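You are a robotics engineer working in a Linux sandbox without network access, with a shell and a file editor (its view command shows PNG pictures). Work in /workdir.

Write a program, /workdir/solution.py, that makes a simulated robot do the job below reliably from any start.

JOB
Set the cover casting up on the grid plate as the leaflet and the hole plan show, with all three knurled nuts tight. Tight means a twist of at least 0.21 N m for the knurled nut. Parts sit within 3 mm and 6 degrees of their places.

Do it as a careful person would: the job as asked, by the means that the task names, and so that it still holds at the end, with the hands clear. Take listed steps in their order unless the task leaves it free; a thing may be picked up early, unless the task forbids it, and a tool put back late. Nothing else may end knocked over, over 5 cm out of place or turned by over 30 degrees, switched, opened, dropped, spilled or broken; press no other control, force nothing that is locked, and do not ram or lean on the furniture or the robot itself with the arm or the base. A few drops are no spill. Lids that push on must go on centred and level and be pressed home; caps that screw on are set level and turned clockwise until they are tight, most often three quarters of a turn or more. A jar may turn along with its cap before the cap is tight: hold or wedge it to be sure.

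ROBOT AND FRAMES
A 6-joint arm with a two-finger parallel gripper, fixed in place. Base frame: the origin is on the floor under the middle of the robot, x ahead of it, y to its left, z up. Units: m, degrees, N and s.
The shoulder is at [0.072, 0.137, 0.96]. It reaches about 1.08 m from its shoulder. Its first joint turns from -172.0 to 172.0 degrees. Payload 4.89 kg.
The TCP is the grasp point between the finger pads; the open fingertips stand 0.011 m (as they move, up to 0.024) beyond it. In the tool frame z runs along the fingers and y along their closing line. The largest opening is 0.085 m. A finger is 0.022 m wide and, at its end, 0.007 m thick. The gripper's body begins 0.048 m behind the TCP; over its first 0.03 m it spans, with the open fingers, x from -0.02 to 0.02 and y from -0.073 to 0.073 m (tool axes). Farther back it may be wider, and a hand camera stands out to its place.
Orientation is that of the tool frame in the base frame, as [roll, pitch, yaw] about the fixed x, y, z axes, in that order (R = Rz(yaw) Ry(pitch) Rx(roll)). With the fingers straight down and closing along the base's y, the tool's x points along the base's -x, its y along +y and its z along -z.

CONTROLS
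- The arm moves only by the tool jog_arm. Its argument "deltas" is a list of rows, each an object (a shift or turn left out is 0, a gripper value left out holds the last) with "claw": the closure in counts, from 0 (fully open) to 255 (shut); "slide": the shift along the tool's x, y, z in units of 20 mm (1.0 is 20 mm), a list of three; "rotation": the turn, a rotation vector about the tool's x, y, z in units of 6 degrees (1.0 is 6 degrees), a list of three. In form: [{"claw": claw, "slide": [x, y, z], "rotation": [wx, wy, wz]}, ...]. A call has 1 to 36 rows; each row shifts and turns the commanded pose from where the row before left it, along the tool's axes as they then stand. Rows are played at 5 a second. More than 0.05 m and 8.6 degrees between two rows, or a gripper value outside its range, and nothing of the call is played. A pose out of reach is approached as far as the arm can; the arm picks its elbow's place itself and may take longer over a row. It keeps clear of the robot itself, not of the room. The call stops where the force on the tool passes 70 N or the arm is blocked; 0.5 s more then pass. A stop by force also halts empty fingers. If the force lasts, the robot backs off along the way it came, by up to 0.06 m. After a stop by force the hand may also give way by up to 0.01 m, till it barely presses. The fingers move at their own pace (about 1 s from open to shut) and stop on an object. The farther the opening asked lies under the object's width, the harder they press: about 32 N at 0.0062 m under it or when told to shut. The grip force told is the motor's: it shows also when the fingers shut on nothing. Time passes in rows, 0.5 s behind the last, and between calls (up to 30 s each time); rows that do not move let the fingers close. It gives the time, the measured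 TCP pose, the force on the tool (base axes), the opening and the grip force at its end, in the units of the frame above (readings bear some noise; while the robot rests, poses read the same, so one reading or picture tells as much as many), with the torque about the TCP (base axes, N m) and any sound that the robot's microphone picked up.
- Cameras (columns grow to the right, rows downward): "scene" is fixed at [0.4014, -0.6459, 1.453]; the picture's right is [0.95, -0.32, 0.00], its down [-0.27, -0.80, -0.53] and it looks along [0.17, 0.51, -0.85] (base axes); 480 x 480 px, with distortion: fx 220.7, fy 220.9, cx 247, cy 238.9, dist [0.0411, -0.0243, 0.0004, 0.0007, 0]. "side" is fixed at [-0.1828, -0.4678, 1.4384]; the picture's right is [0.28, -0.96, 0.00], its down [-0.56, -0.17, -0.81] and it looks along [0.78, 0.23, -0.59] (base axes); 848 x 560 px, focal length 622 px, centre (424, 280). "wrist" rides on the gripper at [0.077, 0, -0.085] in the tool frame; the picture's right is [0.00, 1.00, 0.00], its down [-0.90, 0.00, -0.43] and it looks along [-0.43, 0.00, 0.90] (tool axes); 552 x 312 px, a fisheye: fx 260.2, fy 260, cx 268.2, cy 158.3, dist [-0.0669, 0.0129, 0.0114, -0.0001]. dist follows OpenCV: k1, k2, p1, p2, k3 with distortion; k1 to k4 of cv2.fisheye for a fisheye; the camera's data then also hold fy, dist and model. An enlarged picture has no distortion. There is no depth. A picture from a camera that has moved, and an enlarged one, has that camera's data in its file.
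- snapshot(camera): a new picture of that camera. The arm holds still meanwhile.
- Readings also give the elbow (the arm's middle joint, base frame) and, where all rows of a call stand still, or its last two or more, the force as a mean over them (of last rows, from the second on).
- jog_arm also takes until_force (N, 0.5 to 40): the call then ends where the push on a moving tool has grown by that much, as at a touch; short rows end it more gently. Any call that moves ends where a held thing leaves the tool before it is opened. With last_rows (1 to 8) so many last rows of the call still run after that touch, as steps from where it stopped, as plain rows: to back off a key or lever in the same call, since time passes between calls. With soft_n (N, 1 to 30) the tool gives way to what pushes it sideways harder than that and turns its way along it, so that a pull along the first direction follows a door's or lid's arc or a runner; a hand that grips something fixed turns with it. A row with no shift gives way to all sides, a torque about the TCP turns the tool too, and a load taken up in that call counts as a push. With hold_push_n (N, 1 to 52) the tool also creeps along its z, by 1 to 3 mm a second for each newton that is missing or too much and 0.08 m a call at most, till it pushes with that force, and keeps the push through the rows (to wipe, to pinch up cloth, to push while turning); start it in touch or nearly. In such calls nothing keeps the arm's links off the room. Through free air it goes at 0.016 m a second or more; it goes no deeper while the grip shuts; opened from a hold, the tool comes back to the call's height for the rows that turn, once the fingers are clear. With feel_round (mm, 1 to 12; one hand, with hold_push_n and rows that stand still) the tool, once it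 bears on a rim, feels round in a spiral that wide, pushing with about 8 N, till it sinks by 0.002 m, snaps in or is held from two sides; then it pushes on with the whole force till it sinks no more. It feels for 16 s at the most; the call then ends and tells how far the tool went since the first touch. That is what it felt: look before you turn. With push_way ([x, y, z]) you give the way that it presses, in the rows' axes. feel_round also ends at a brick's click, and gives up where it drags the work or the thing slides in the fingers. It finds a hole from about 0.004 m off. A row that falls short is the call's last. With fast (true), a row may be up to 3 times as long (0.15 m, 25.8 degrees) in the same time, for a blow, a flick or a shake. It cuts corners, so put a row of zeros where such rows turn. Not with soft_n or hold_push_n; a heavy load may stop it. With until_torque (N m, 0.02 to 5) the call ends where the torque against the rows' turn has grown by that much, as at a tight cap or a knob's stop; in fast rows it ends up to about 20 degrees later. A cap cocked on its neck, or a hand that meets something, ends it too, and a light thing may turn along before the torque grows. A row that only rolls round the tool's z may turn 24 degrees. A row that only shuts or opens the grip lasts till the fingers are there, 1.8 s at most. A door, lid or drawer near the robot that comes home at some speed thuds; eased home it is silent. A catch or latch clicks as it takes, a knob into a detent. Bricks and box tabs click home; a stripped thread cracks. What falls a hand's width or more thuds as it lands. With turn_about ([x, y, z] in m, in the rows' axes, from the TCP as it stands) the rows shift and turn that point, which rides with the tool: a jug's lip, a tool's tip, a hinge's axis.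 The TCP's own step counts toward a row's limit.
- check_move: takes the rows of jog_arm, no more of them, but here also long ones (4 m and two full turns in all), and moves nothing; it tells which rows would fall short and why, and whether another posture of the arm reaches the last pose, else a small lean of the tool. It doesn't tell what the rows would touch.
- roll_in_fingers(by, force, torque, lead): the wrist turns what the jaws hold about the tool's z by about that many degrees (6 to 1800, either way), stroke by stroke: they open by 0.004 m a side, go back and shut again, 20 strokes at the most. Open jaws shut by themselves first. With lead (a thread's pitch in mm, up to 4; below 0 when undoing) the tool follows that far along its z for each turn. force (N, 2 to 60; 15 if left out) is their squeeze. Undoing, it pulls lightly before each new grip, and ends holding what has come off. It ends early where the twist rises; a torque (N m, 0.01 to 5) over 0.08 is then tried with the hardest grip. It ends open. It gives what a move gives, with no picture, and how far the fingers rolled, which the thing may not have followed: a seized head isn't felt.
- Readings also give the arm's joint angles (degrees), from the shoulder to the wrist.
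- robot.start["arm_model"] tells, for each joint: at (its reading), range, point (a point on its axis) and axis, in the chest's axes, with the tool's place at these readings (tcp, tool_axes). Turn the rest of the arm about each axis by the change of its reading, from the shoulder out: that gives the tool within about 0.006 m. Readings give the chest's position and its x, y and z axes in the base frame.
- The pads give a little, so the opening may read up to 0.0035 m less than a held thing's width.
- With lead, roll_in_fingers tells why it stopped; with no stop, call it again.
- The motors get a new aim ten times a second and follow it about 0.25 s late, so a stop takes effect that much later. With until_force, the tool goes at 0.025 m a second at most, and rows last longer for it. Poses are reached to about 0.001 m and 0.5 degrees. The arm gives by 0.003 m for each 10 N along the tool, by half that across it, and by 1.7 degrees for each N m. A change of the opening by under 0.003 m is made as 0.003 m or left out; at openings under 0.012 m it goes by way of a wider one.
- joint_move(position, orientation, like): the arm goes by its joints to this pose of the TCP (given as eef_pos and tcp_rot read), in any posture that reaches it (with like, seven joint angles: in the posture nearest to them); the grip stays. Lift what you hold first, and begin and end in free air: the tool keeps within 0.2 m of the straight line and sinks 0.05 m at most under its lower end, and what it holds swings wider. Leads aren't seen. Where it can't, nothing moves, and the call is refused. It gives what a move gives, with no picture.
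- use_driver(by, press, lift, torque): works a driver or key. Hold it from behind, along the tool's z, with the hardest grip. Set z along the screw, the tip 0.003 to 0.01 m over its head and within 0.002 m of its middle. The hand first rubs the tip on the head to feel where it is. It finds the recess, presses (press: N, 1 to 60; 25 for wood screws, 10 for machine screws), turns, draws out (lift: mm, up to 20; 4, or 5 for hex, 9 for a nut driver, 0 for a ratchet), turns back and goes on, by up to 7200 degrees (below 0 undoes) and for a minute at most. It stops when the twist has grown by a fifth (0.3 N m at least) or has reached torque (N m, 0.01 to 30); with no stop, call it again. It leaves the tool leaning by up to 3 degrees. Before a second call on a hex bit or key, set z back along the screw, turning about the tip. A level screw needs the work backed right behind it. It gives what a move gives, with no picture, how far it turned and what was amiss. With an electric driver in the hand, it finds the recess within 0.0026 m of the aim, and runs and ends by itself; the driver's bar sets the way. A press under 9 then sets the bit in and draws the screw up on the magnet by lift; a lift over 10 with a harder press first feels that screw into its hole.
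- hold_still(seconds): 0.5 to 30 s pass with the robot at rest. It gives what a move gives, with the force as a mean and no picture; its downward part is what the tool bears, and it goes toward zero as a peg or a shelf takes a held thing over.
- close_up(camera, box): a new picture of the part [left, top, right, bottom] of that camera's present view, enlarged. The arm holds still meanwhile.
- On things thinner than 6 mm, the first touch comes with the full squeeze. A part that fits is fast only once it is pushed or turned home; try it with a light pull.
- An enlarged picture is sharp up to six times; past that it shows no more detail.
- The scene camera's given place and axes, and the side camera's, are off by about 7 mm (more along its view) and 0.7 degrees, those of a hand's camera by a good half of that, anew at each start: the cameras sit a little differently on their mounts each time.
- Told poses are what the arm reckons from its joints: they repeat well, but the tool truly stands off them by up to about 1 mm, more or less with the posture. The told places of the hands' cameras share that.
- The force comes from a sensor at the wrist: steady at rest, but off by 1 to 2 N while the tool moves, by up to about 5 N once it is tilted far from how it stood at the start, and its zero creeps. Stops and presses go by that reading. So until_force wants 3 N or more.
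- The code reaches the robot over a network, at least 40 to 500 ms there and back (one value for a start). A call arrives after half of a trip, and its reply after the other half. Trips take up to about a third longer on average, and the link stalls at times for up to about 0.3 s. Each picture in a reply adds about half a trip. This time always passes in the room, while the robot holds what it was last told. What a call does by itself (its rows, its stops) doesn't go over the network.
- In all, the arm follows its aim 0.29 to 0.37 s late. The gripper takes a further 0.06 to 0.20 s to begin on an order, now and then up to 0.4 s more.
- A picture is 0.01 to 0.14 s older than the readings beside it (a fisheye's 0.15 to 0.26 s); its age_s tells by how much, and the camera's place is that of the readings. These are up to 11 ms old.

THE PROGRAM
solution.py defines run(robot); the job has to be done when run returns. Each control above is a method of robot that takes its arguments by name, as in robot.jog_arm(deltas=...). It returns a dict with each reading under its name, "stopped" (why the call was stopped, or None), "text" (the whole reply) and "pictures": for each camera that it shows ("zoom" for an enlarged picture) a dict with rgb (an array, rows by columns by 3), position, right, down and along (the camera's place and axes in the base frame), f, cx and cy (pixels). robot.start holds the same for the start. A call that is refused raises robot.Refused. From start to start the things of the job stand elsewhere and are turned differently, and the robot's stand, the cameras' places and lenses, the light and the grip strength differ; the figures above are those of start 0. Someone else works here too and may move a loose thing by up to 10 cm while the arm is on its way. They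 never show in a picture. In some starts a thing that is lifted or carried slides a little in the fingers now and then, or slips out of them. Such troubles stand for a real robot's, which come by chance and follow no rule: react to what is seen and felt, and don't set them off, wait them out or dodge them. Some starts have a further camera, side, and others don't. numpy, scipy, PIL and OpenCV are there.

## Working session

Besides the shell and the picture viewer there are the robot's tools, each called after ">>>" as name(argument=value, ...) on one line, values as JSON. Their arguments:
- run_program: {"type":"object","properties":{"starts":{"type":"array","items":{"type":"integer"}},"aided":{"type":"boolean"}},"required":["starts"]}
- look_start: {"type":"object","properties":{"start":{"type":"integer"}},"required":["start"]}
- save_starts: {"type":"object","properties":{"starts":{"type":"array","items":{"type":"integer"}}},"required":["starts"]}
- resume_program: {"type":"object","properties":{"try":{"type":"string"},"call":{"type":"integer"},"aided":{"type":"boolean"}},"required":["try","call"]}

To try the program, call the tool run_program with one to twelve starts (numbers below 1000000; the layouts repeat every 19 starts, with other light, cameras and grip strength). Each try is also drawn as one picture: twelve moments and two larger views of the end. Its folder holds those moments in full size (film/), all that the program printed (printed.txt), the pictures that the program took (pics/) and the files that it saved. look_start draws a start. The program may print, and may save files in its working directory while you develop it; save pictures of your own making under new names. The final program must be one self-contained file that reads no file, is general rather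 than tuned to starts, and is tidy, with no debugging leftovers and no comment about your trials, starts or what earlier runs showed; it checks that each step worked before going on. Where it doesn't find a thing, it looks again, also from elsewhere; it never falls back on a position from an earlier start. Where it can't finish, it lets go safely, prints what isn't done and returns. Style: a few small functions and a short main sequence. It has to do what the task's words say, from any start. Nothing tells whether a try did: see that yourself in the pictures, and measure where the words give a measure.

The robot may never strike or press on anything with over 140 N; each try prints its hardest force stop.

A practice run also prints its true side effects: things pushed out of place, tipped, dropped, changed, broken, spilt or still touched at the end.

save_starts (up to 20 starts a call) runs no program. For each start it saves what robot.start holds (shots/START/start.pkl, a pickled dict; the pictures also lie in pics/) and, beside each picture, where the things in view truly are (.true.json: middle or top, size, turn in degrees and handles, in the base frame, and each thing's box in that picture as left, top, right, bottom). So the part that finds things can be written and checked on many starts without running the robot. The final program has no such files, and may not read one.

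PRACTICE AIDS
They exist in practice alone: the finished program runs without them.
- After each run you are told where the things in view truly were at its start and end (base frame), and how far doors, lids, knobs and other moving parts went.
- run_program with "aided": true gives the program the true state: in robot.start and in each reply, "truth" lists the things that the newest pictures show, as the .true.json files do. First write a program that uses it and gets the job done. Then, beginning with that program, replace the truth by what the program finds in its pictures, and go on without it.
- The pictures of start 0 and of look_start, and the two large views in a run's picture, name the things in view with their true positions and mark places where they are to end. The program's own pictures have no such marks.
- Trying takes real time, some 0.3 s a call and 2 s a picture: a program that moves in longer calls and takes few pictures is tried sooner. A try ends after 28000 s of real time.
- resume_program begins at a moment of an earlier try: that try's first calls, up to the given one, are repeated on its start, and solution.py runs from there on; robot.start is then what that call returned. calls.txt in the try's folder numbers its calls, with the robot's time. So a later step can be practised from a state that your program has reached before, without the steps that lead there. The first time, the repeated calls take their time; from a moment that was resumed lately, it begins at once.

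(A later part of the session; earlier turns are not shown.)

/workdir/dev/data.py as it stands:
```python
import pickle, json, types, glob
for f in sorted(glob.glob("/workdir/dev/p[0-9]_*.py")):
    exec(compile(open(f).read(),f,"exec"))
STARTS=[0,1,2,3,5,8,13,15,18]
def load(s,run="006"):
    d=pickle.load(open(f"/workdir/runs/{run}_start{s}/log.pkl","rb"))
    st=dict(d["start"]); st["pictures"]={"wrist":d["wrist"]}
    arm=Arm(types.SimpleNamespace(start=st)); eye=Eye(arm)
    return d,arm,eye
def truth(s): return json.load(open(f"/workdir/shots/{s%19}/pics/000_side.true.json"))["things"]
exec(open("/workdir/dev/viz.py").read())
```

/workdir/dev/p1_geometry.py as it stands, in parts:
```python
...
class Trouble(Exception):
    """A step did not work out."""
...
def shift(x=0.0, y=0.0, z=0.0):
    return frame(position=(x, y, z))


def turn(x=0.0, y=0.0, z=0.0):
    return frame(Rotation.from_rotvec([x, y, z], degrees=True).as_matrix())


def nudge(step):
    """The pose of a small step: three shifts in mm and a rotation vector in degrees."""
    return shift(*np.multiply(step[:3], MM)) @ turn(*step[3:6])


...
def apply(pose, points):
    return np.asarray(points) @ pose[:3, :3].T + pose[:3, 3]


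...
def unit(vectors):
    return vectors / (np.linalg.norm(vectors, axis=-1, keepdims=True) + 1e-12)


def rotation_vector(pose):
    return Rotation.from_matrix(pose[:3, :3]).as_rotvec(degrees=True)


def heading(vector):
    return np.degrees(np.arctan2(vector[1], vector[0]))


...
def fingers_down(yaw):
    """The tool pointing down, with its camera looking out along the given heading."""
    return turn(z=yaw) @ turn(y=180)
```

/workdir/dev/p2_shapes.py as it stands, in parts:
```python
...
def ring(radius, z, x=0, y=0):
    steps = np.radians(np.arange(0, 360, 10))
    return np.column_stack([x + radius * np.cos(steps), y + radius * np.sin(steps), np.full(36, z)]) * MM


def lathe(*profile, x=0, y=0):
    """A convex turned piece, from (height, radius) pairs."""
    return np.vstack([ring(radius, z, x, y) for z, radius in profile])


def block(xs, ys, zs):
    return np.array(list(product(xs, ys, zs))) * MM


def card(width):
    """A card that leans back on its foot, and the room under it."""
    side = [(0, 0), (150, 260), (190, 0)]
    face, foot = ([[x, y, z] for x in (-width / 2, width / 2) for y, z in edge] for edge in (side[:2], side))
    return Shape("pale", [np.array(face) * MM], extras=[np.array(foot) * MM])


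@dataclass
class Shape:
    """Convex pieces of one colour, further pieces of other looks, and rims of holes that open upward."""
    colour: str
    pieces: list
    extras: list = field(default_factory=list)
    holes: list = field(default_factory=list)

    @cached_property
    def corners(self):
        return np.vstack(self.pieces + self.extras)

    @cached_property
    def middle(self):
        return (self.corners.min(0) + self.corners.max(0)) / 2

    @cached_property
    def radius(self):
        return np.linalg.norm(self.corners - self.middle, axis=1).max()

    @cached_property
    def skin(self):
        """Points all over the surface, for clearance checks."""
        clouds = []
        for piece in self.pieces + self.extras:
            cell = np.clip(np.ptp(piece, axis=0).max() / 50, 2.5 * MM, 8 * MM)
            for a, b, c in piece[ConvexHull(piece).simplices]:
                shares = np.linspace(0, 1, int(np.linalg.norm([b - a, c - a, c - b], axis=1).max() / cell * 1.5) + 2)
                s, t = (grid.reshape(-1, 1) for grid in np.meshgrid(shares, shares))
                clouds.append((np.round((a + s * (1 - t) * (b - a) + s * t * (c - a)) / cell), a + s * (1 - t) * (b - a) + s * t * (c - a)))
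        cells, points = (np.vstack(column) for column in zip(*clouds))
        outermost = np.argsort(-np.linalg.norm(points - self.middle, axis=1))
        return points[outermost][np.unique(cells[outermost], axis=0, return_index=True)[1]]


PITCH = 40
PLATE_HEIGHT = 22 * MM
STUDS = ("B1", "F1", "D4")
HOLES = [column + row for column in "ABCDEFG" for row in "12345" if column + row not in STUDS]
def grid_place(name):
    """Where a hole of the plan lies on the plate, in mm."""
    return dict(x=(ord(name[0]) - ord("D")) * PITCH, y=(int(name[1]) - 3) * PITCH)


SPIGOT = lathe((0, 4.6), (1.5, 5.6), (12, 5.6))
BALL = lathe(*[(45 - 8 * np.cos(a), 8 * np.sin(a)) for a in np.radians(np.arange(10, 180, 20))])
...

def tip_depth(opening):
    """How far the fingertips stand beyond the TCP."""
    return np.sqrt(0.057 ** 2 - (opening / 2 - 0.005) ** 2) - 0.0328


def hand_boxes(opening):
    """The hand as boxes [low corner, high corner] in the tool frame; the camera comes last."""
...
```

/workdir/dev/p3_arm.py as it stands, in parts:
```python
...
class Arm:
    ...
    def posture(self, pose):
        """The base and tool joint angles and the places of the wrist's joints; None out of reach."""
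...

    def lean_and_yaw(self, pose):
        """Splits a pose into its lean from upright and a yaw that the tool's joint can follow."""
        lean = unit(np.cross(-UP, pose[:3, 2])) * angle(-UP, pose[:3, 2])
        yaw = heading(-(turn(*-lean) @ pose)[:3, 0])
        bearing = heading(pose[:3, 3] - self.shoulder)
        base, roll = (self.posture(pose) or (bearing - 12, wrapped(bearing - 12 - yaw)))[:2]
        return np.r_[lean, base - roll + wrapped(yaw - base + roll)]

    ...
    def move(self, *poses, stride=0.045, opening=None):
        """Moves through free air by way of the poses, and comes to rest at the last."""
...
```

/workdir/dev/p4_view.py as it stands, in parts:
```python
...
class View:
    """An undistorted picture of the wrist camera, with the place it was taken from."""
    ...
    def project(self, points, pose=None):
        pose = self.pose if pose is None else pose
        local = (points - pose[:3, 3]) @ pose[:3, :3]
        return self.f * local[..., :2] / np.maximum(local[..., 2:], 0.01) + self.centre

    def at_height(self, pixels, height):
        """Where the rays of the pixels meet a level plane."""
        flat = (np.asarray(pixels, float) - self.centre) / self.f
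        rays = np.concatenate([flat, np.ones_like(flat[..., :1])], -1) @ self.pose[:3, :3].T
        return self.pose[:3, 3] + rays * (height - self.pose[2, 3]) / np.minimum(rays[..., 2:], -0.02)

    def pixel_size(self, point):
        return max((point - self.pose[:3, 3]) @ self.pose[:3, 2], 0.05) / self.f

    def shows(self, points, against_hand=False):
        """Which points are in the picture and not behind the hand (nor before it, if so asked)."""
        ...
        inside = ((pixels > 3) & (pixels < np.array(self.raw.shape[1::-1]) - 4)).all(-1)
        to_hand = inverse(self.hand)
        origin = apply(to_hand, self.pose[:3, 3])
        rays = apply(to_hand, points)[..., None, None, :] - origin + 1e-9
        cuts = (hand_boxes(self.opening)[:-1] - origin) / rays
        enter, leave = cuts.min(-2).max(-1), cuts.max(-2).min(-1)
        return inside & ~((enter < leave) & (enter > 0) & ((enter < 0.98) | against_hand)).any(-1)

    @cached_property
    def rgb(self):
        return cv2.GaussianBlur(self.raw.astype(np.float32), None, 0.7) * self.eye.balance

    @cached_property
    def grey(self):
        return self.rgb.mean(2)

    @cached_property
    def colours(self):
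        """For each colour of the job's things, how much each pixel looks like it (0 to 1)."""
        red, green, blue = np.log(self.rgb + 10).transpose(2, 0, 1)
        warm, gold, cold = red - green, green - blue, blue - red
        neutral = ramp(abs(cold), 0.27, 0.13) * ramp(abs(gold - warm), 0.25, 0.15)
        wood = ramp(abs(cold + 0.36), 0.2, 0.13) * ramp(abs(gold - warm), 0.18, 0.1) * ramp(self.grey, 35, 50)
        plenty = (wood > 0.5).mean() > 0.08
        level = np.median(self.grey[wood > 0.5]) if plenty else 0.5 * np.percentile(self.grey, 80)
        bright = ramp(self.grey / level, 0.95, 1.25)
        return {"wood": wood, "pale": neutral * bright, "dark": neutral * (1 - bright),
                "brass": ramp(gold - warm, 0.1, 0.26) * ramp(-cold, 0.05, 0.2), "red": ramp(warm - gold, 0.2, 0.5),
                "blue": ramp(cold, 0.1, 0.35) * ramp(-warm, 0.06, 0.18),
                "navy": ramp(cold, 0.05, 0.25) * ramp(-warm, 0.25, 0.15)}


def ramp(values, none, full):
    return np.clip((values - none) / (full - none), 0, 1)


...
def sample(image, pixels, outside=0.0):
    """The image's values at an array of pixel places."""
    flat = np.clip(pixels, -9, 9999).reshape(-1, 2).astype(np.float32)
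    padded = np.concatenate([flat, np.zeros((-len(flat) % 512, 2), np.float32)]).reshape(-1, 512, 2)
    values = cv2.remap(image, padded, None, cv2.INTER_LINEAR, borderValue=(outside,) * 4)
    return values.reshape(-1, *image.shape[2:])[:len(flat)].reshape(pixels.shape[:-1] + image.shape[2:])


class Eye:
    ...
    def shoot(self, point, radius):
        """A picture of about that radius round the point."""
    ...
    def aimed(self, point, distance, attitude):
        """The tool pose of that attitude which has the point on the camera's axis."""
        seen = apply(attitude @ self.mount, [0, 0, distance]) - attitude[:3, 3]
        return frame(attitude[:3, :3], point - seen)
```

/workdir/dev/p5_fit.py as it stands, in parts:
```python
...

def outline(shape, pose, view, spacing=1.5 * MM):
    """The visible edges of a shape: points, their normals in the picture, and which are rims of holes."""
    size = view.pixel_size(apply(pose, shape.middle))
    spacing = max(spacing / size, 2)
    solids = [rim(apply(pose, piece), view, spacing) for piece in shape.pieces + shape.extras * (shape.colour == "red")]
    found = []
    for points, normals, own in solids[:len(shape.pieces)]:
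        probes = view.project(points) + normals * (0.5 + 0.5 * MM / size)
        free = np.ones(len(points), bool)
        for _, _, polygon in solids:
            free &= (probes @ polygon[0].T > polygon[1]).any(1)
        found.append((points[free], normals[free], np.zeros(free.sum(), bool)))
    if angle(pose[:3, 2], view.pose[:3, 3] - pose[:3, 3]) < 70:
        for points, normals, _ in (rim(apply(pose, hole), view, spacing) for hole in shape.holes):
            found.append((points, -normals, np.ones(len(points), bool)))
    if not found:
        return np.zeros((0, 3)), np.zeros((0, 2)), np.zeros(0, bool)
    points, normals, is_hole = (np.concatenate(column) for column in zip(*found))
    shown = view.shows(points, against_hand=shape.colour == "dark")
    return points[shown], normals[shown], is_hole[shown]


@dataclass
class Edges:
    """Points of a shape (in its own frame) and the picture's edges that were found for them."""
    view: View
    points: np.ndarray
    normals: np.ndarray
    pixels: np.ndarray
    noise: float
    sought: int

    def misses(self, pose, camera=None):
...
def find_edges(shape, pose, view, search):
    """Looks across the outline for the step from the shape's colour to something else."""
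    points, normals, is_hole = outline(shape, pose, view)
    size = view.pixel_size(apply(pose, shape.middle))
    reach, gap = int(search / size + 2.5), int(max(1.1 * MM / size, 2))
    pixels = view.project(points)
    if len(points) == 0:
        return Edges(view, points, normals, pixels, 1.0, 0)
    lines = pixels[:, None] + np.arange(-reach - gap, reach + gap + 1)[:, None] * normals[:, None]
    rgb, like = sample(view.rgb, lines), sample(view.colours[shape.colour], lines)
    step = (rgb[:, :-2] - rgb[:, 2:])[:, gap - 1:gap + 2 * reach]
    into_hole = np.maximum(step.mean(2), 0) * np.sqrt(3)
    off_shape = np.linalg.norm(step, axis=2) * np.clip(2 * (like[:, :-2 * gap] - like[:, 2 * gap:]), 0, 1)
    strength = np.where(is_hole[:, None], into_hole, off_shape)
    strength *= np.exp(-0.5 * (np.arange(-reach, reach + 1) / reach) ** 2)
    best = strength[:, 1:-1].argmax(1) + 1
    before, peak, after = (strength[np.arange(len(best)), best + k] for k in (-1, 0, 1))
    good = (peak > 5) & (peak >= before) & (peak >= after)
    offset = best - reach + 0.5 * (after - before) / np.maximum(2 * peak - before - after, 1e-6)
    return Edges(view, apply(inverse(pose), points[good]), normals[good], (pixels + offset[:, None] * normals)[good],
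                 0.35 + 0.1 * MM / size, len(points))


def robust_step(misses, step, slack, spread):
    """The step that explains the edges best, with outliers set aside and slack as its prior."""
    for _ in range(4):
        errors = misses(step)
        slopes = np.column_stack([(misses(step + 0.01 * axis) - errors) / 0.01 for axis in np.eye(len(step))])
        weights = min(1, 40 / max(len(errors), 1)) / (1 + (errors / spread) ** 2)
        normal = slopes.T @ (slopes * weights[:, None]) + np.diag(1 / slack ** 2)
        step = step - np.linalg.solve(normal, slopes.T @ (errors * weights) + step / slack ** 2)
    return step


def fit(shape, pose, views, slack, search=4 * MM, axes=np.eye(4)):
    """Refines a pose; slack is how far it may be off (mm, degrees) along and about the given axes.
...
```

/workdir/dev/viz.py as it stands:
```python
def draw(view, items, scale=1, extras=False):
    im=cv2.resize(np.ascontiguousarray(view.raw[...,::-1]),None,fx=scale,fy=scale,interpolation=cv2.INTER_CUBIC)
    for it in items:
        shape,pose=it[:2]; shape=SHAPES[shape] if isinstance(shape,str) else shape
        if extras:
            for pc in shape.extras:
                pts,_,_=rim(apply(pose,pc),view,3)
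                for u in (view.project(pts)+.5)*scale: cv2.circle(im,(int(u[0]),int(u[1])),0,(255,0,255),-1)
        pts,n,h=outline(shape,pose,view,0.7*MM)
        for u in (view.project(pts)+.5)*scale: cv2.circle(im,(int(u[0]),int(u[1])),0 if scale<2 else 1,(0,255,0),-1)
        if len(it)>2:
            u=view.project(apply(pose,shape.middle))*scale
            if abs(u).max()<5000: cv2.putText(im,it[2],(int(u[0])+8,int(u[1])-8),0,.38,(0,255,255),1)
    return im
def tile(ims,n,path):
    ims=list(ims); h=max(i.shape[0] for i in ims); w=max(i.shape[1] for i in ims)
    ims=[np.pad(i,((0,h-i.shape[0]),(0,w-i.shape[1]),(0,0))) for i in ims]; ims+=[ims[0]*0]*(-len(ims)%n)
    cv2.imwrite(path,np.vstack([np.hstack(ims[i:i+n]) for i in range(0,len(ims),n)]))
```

```bash
cd /workdir; python3 - <<'EOF'
s=open('/workdir/dev/p2_shapes.py').read()
a=s.index("def card(width)"); b=s.index("    @cached_property\n    def corners")
s=s[:a]+'''@dataclass
class Shape:
    """What a thing looks like and the room it takes, as convex pieces."""
    colour: str
    pieces: list                                 # of that colour
    blinds: list = field(default_factory=list)   # of other looks, hiding some of the outline
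    bulk: list = field(default_factory=list)     # only in the way
    holes: list = field(default_factory=list)    # rims, open upward

'''+s[b:]
s=s.replace("self.pieces + self.extras","self.pieces + self.blinds + self.bulk")
s=s.replace('''                clouds.append((np.round((a + s * (1 - t) * (b - a) + s * t * (c - a)) / cell), a + s * (1 - t) * (b - a) + s * t * (c - a)))
''','''                points = a + s * (1 - t) * (b - a) + s * t * (c - a)
                clouds.append((np.round(points / cell), points))
''')
a=s.index("SPIGOT ="); b=s.index("def tip_depth")
s=s[:a]+'''def card(width):
    """A card that leans back over its foot."""
    face, foot = (np.vstack([block((-width / 2, width / 2), (y,), (z,)) for y, z in ((0, 0), end)])
                  for end in ((150, 260), (190, 0)))
    return Shape("pale", [face, foot], bulk=[np.vstack([face, foot])])


def rounded_square(half, corner, *heights):
    centres = product((corner - half, half - corner), repeat=2)
    return np.vstack([ring(corner, z, x, y) for x, y in centres for z in heights])


SPIGOT = lathe((0, 4.6), (1.5, 5.5), (12, 5.5))
BALL = lathe(*[(45 - 8 * np.cos(a), 8 * np.sin(a)) for a in np.radians(np.arange(10, 180, 20))])
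SHAPES = {
    "plate": Shape("pale", [], holes=[ring(6, 0, **grid_place(name)) for name in HOLES],
                   bulk=[block((-145, 145), (-105, 105), (-22, 0))]
                   + [block((145 * side, 165 * side), (-11, 11), (-22, -17)) for side in (-1, 1)]
                   + [lathe((-17, 5), (-14, 5), x=156 * side) for side in (-1, 1)]
                   + [lathe((0, 7.5), (6, 7.5), **grid_place(name)) for name in STUDS]
                   + [lathe((0, 4), (66, 4), **grid_place(name)) for name in STUDS]),
    "sheet": card(420),
    "plan": card(300),
    "rack": Shape("pale", [block((-70, 70), (-70, 70), (20,))], bulk=[block((-70, 70), (-70, 70), (0, 20))]),
    "holder": Shape("navy", [block((-70, 70), (-21, 21), (0, 3)), block((-68, 68), (-6.5, 6.5), (3, 12))]),
    "casting": Shape("pale", [rounded_square(53, 9, 10)], bulk=[rounded_square(53, 9, 0, 10), lathe((10, 20), (32, 20))],
                     holes=[ring(5.8, 10, -40, 40), ring(5.8, 10, 40, 0), ring(13, 32)]),
    "washer": Shape("pale", [ring(11.4, 7)], bulk=[lathe((0, 12), (7, 12))], holes=[ring(5.35, 7)]),
    "clamp": Shape("dark", [np.vstack([block((-51, 26), (-11, 11), (0, 12)), block((47,), (-11, 11), (0, 5))])],
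                   holes=[ring(4.8, 12), ring(4.6, 12, x=-40)]),
    "nut": Shape("brass", [lathe((0, 9), (5, 9)), lathe((5, 14.4), (18, 14.4))], holes=[ring(4.3, 18)]),
    "button": Shape("dark", [SPIGOT, lathe((12, 9.5), (12.5, 10), (31, 10), (32, 9))]),
    "dowel": Shape("brass", [SPIGOT, lathe((12, 8.5), (12.5, 9), (27.5, 9), (28, 8.5)), lathe((28, 5), (41, 5), (47, 2.3))]),
    "heel": Shape("blue", [SPIGOT, lathe((12, 8.5), (12.5, 9), (41.5, 9), (42, 8.5)), lathe((42, 3.5), (45.5, 3.5), (48, 2))]),
    "ball": Shape("red", [SPIGOT, lathe((12, 8.5), (12.5, 9), (26, 9), (29.5, 3.5)), lathe((29, 3.5), (38, 3.5))], blinds=[BALL]),
}


'''+s[b:]
open('/workdir/dev/p2_shapes.py','w').write(s)
s=open('/workdir/dev/p5_fit.py').read()
s=s.replace('shape.pieces + shape.extras * (shape.colour == "red")','shape.pieces + shape.blinds')
s=s.replace('def outline(shape, pose, view, spacing=1.5 * MM):\n    """The visible edges','def outline(shape, pose, view, spacing=1.5 * MM):\n    """The edges')
s=s.replace('''    points, normals, is_hole = (np.concatenate(column) for column in zip(*found))
    shown = view.shows(points, against_hand=shape.colour == "dark")
    return points[shown], normals[shown], is_hole[shown]
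''','''    return [np.concatenate(column) for column in zip(*found)]
''')
s=s.replace('''    points, normals, is_hole = outline(shape, pose, view)
''','''    points, normals, is_hole = outline(shape, pose, view)
    shown = view.shows(points, against_hand=shape.colour == "dark")
    points, normals, is_hole = points[shown], normals[shown], is_hole[shown]
''')
s+='''
def match(shape, pose, views, cell, span):
    """Slides a shape over a level grid of places; gives the best likeness (0 to 1) and its pose."""
    steps = np.arange(-span, span + 1) * cell
    offsets = np.array([(x, y, 0) for x in steps for y in steps])
    contrast, seen, full = np.zeros(len(offsets)), np.zeros(len(offsets)), 1
    for view in views:
        points, normals, is_hole = outline(shape, pose, view, spacing=shape.radius / 6)
        points, normals = points[~is_hole], normals[~is_hole] * cell / view.pixel_size(apply(pose, shape.middle))
        if len(points) == 0 or not view.shows(np.vstack([points + corner for corner in offsets[[0, span, -1]]])).any():
            continue
        pixels = view.project(points + offsets[:, None])
        clear, like = sample(view.clear, pixels), view.colours[shape.colour]
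        for depth in (0.75, 2):
            contrast += (clear * (sample(like, pixels - depth * normals) - sample(like, pixels + depth * normals))).sum(1) / 2
        seen, full = seen + clear.sum(1), max(full, len(points))
    scores = contrast / np.maximum(seen, 0.7 * full)
    return scores.max(), shift(*offsets[scores.argmax()]) @ pose

'''
open('/workdir/dev/p5_fit.py','w').write(s)
s=open('/workdir/dev/p4_view.py').read()
s=s.replace('ramp(cold, 0.1, 0.35) * ramp(-warm, 0.06, 0.18)','ramp(cold, -0.05, 0.25) * ramp(-warm, 0.0, 0.14)')
s=s.replace('''    @cached_property
    def rgb(self):''','''    def cover(self, pieces, margin=1):
        """A mask of the pixels that these convex pieces take."""
        mask = np.zeros(self.raw.shape[:2], np.uint8)
        for piece in pieces:
            cv2.fillConvexPoly(mask, cv2.convexHull(np.round(self.project(piece)).astype(np.int32)), 1)
        return cv2.dilate(mask, np.ones((2 * margin + 1,) * 2, np.uint8)).astype(np.float32)

    @cached_property
    def clear(self):
        """1 where the picture shows the room, 0 where it shows the hand."""
        boxes = hand_boxes(self.opening)[:9]
        return 1 - self.cover([apply(self.hand, list(product(*box.T))) for box in boxes], 3)

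    @cached_property
    def rgb(self):''')
open('/workdir/dev/p4_view.py','w').write(s)
s=open('/workdir/dev/viz.py').read()
s=s.replace("shape.extras","shape.blinds+shape.bulk")
open('/workdir/dev/viz.py','w').write(s)
EOF
cat > dev/p6_plate.py <<'EOF'

# ---------------------------------------------------------------- the plate, and the camera's seat on the hand

USUAL_BENCH = 0.74


def level_grid(centre, cell, columns, rows):
    """A grid of points in the xy plane of a pose."""
    xs, ys = (np.arange(-count, count + 1) * cell for count in (columns, rows))
    return apply(centre, np.stack(np.broadcast_arrays(xs[None], ys[:, None], 0.0), -1))


def dark_spots(view, height):
    """The places of hole-sized dark spots on a level plane."""
    plane = level_grid(shift(*view.at_height(view.centre, height)), 2 * MM, 300, 300)
    flat = sample(view.grey, view.project(plane))
    around = cv2.medianBlur(np.minimum(flat, 255).astype(np.uint8), 13) + np.float32(8)
    darkness = 1 - cv2.GaussianBlur(flat, None, 1.2) / around
    return plane[(darkness == cv2.dilate(darkness, np.ones((9, 9)))) & (darkness > 0.25) & (around > 70)]


def plate_in(view):
    """The rough pose of the grid plate, or of the plate turned about, if the view shows its holes."""
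    spots = dark_spots(view, USUAL_BENCH + PLATE_HEIGHT)
    tree, pattern = cKDTree(spots), np.array([hole.mean(0) for hole in SHAPES["plate"].holes])
    best, most = None, 22
    for a, b in tree.query_pairs(2.3 * PITCH * MM):
        for way in (spots[b] - spots[a], spots[a] - spots[b]):
            scale = np.linalg.norm(way) / (2 * PITCH * MM)
            if scale < 0.85:
                continue
            middle, origin = (spots[a] + spots[b]) / 2, view.pose[:3, 3]
            gaps, _ = tree.query(apply(shift(*middle) @ turn(z=heading(way)), pattern * scale))
            count = np.exp(-(gaps / 0.008) ** 2).sum()
            if count > most:
                best, most = shift(*origin + (middle - origin) / scale) @ turn(z=heading(way)), count
    return best


def plate_fitted(view):
    """The pose of the plate from one close view; the studs tell which way round it lies."""
    rough = plate_in(view)
    if rough is None:
        return None
    fits = [fit(SHAPES["plate"], rough @ turn(z=half), [view], (5, 5, 10, 0.5, 0.5, 3), 5 * MM) for half in (0, 180)]
    pose, quality = max(fits, key=lambda result: result[1])
    return pose if quality > 0.6 else None


def find_plate(arm, eye):
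    """Looks round from above until the plate is seen, then from close by."""
    base = arm.posture(arm.pose)[0]
    for radius, bearing in product((0.5, 0.65), sorted([base, -80, -45, -10, 25, 60], key=lambda b: abs(b - base))):
        pose = shift(*arm.shoulder[:2]) @ turn(z=bearing) @ shift(radius, arm.side_step, USUAL_BENCH + 0.38) @ fingers_down(0)
        arm.move(pose)
        rough = plate_in(eye.shoot(apply(pose @ eye.mount, [0, 0, 0.5]), 0.45))
        if rough is not None:
            ahead = rough[:3, 1] * np.sign(rough[:3, 1] @ (rough[:3, 3] - arm.shoulder))
            arm.move(arm.within_reach(eye.aimed(rough[:3, 3], 0.33, fingers_down(heading(ahead)))))
            plate = plate_fitted(eye.shoot(rough[:3, 3], 0.18))
            if plate is not None:
                return plate
    raise Trouble("the grid plate was not found")


def solve_mount(eye, plate, views):
    """Finds the camera's true seat and the plate's pose from views of its holes."""
    step, slack = np.zeros(12), np.array([9, 9, 9, 0.1, 0.1, 3] + [4, 4, 4, 0.5, 0.5, 0.5])
    plate = shift(*plate[:3, 3]) @ turn(z=heading(plate[:3, 0]))
    own = [fit(SHAPES["plate"], plate, [view], (9, 9, 9, 0.5, 0.5, 1), 6 * MM)[0] for view in views]
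    edges = [find_edges(SHAPES["plate"], pose, view, 1 * MM) for pose, view in zip(own, views)]

    def misses(trial):
        return np.concatenate([edge.misses(plate @ nudge(trial), edge.view.told @ nudge(trial[6:])) for edge in edges])

    for spread in (30, 5, 2):
        step = robust_step(misses, step, slack, spread, worth=2000)
    if np.median(abs(misses(step))) > 1.5:
        raise Trouble("the views of the plate do not agree")
    eye.correction = nudge(step[6:])
    return plate @ nudge(step)


def set_white(eye, view, plate):
    """Takes the bare plate for grey."""
    colours = sample(view.raw.astype(np.float32), view.project(level_grid(plate, 5 * MM, 26, 18))).reshape(-1, 3)
    colours = colours[(colours.min(1) > 90) & (colours.max(1) < 248)]
    if len(colours) > 50:
        eye.balance = np.median(colours.mean(1, keepdims=True) / colours, axis=0)

EOF
sed -i 's/def robust_step(misses, step, slack, spread):/def robust_step(misses, step, slack, spread, worth=40):/; s/min(1, 40 \/ max/min(1, worth \/ max/' dev/p5_fit.py
python3 - <<'EOF'
s=open('/workdir/dev/p3_arm.py').read()
s=s.replace('''    def lean_and_yaw''','''    def within_reach(self, pose):
        """The pose, drawn toward the arm's working range if it lies outside."""
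        for _ in range(40):
            if self.posture(pose) is None:
                out = (pose[:3, 3] - self.shoulder)[:2]
                pose = shift(*unit(out) * np.sign(0.6 - np.linalg.norm(out)) * 0.01) @ pose
        return pose

    def lean_and_yaw''')
open('/workdir/dev/p3_arm.py','w').write(s)
EOF
cat >> dev/data.py <<'EOF'
def prepared(s):
    d,arm,eye=load(s)
    cal=[View(z,eye) for z in d['log'] if z['tag']=='cal']
    p=plate_fitted(cal[0]); p=solve_mount(eye,p,cal); set_white(eye,cal[0],p)
    return arm,eye,p,[View(z,eye) for z in d['log'] if z['tag']=='wide']
EOF
python3 - <<'EOF'
exec(open('/workdir/dev/data.py').read())
import time
ims=[]
pal={"wood":(40,70,100),"pale":(255,255,255),"dark":(160,0,160),"brass":(0,220,255),"red":(0,0,255),"blue":(255,160,0),"navy":(140,0,0)}
for s in STARTS:
    t=time.time(); arm,eye,p,vs=prepared(s)
    print(s,p[:3,3].round(4),rotation_vector(p).round(2),(eye.correction[:3,3]*1e3).round(1),rotation_vector(eye.correction).round(2),eye.balance.round(3),round(time.time()-t,1))
    if s in (0,2,18):
        for i in (1,3):
            v=vs[i]; im=sum(v.colours[k][...,None]*np.array(c) for k,c in pal.items())*(0.5+.5*v.clear[...,None]); ims.append(np.clip(im,0,255).astype('u1'))
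tile(ims,3,'/workdir/v/a.png')
EOF
```

```text
0 [ 0.71   -0.2164  0.7626] [-6.0000e-02  4.0000e-02 -1.3488e+02] [ 1.2 -0.8 -2.6] [-0.36  0.08  0.05] [0.993 1.003 1.004] 2.1
1 [ 0.6042 -0.3218  0.7622] [ 9.0000e-02  2.0000e-01 -1.3493e+02] [ 2.2  1.1 -0.3] [-0.06  0.05  0.08] [1.025 1.002 0.974] 2.1
2 [ 0.6036 -0.3214  0.763 ] [-5.0000e-02 -6.0000e-02 -1.3464e+02] [ 1.5  1.4 -0.2] [ 0.29  0.14 -0.38] [1.029 1.003 0.97 ] 1.3
3 [ 0.6411 -0.3558  0.7625] [ 1.7000e-01  1.0000e-02 -1.3539e+02] [ 5.3 -0.4 11.1] [-0.06  0.03 -0.09] [1.012 1.008 0.981] 1.1
5 [ 0.5699 -0.2876  0.7625] [-3.0000e-02 -1.7000e-01 -1.3465e+02] [ 0.9  1.7 -7.6] [ 0.12  0.15 -0.18] [0.989 1.005 1.006] 1.0
8 [ 0.6408 -0.2161  0.7632] [-8.0000e-02 -4.0000e-02 -1.3489e+02] [-5.6 -1.5  3.6] [ 0.38 -0.18  0.08] [0.966 1.007 1.03 ] 1.1
13 [ 0.7556 -0.0992  0.7627] [-8.000e-02  1.000e-01 -9.001e+01] [ 0.9 -2.2 -5.2] [-0.11 -0.18 -0.28] [1.016 0.981 1.005] 1.2
15 [ 0.6762 -0.3916  0.762 ] [-9.0000e-02  1.2000e-01 -1.3518e+02] [-1.5  0.6 -1. ] [ 0.12 -0.26  0.2 ] [1.006 1.    0.994] 1.2
18 [ 0.6055 -0.3916  0.7628] [ 9.0000e-02 -1.0000e-01 -1.3484e+02] [-0.9  3.2  1.3] [-0.06 -0.05 -0.39] [0.98  0.997 1.023] 1.1
```

View /workdir/v/a.png

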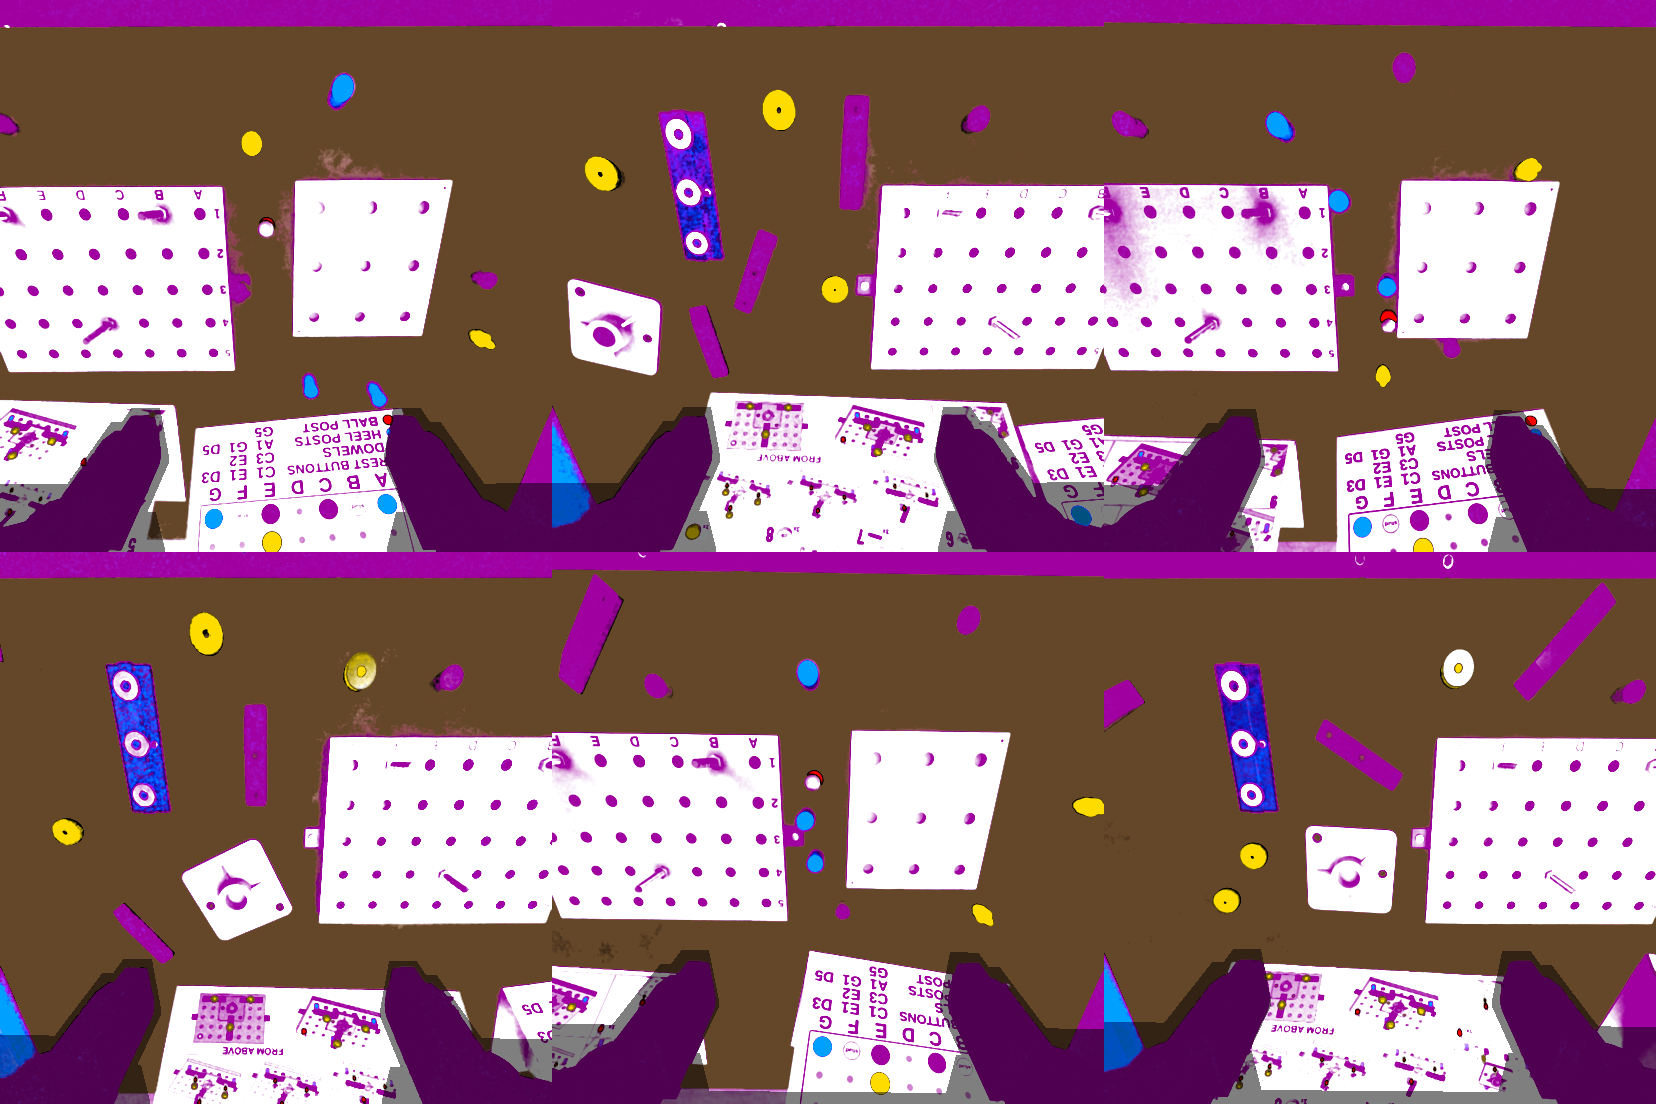

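```bash
cd /workdir; ls; ls dev runs; wc -l dev/*.py
```

```text
dev
pics
runs
shots
solution.py
start0
v
dev:
__pycache__
base0.py
cal0.npy
cal0.py
data.py
dims.py
p1_geometry.py
p2_shapes.py
p3_arm.py
p4_view.py
p5_fit.py
p6_plate.py
rect.py
viz.py

runs:
002_start0
003_start8
004_start0
005_start1
005_start2
005_start3
005_start8
006_start0
006_start1
006_start10
006_start13
006_start15
006_start18
006_start2
006_start3
006_start5
006_start7
006_start8
   45 dev/base0.py
   37 dev/cal0.py
   16 dev/data.py
   29 dev/dims.py
   80 dev/p1_geometry.py
  120 dev/p2_shapes.py
  102 dev/p3_arm.py
  121 dev/p4_view.py
  124 dev/p5_fit.py
   90 dev/p6_plate.py
   13 dev/rect.py
   18 dev/viz.py
  795 total
```

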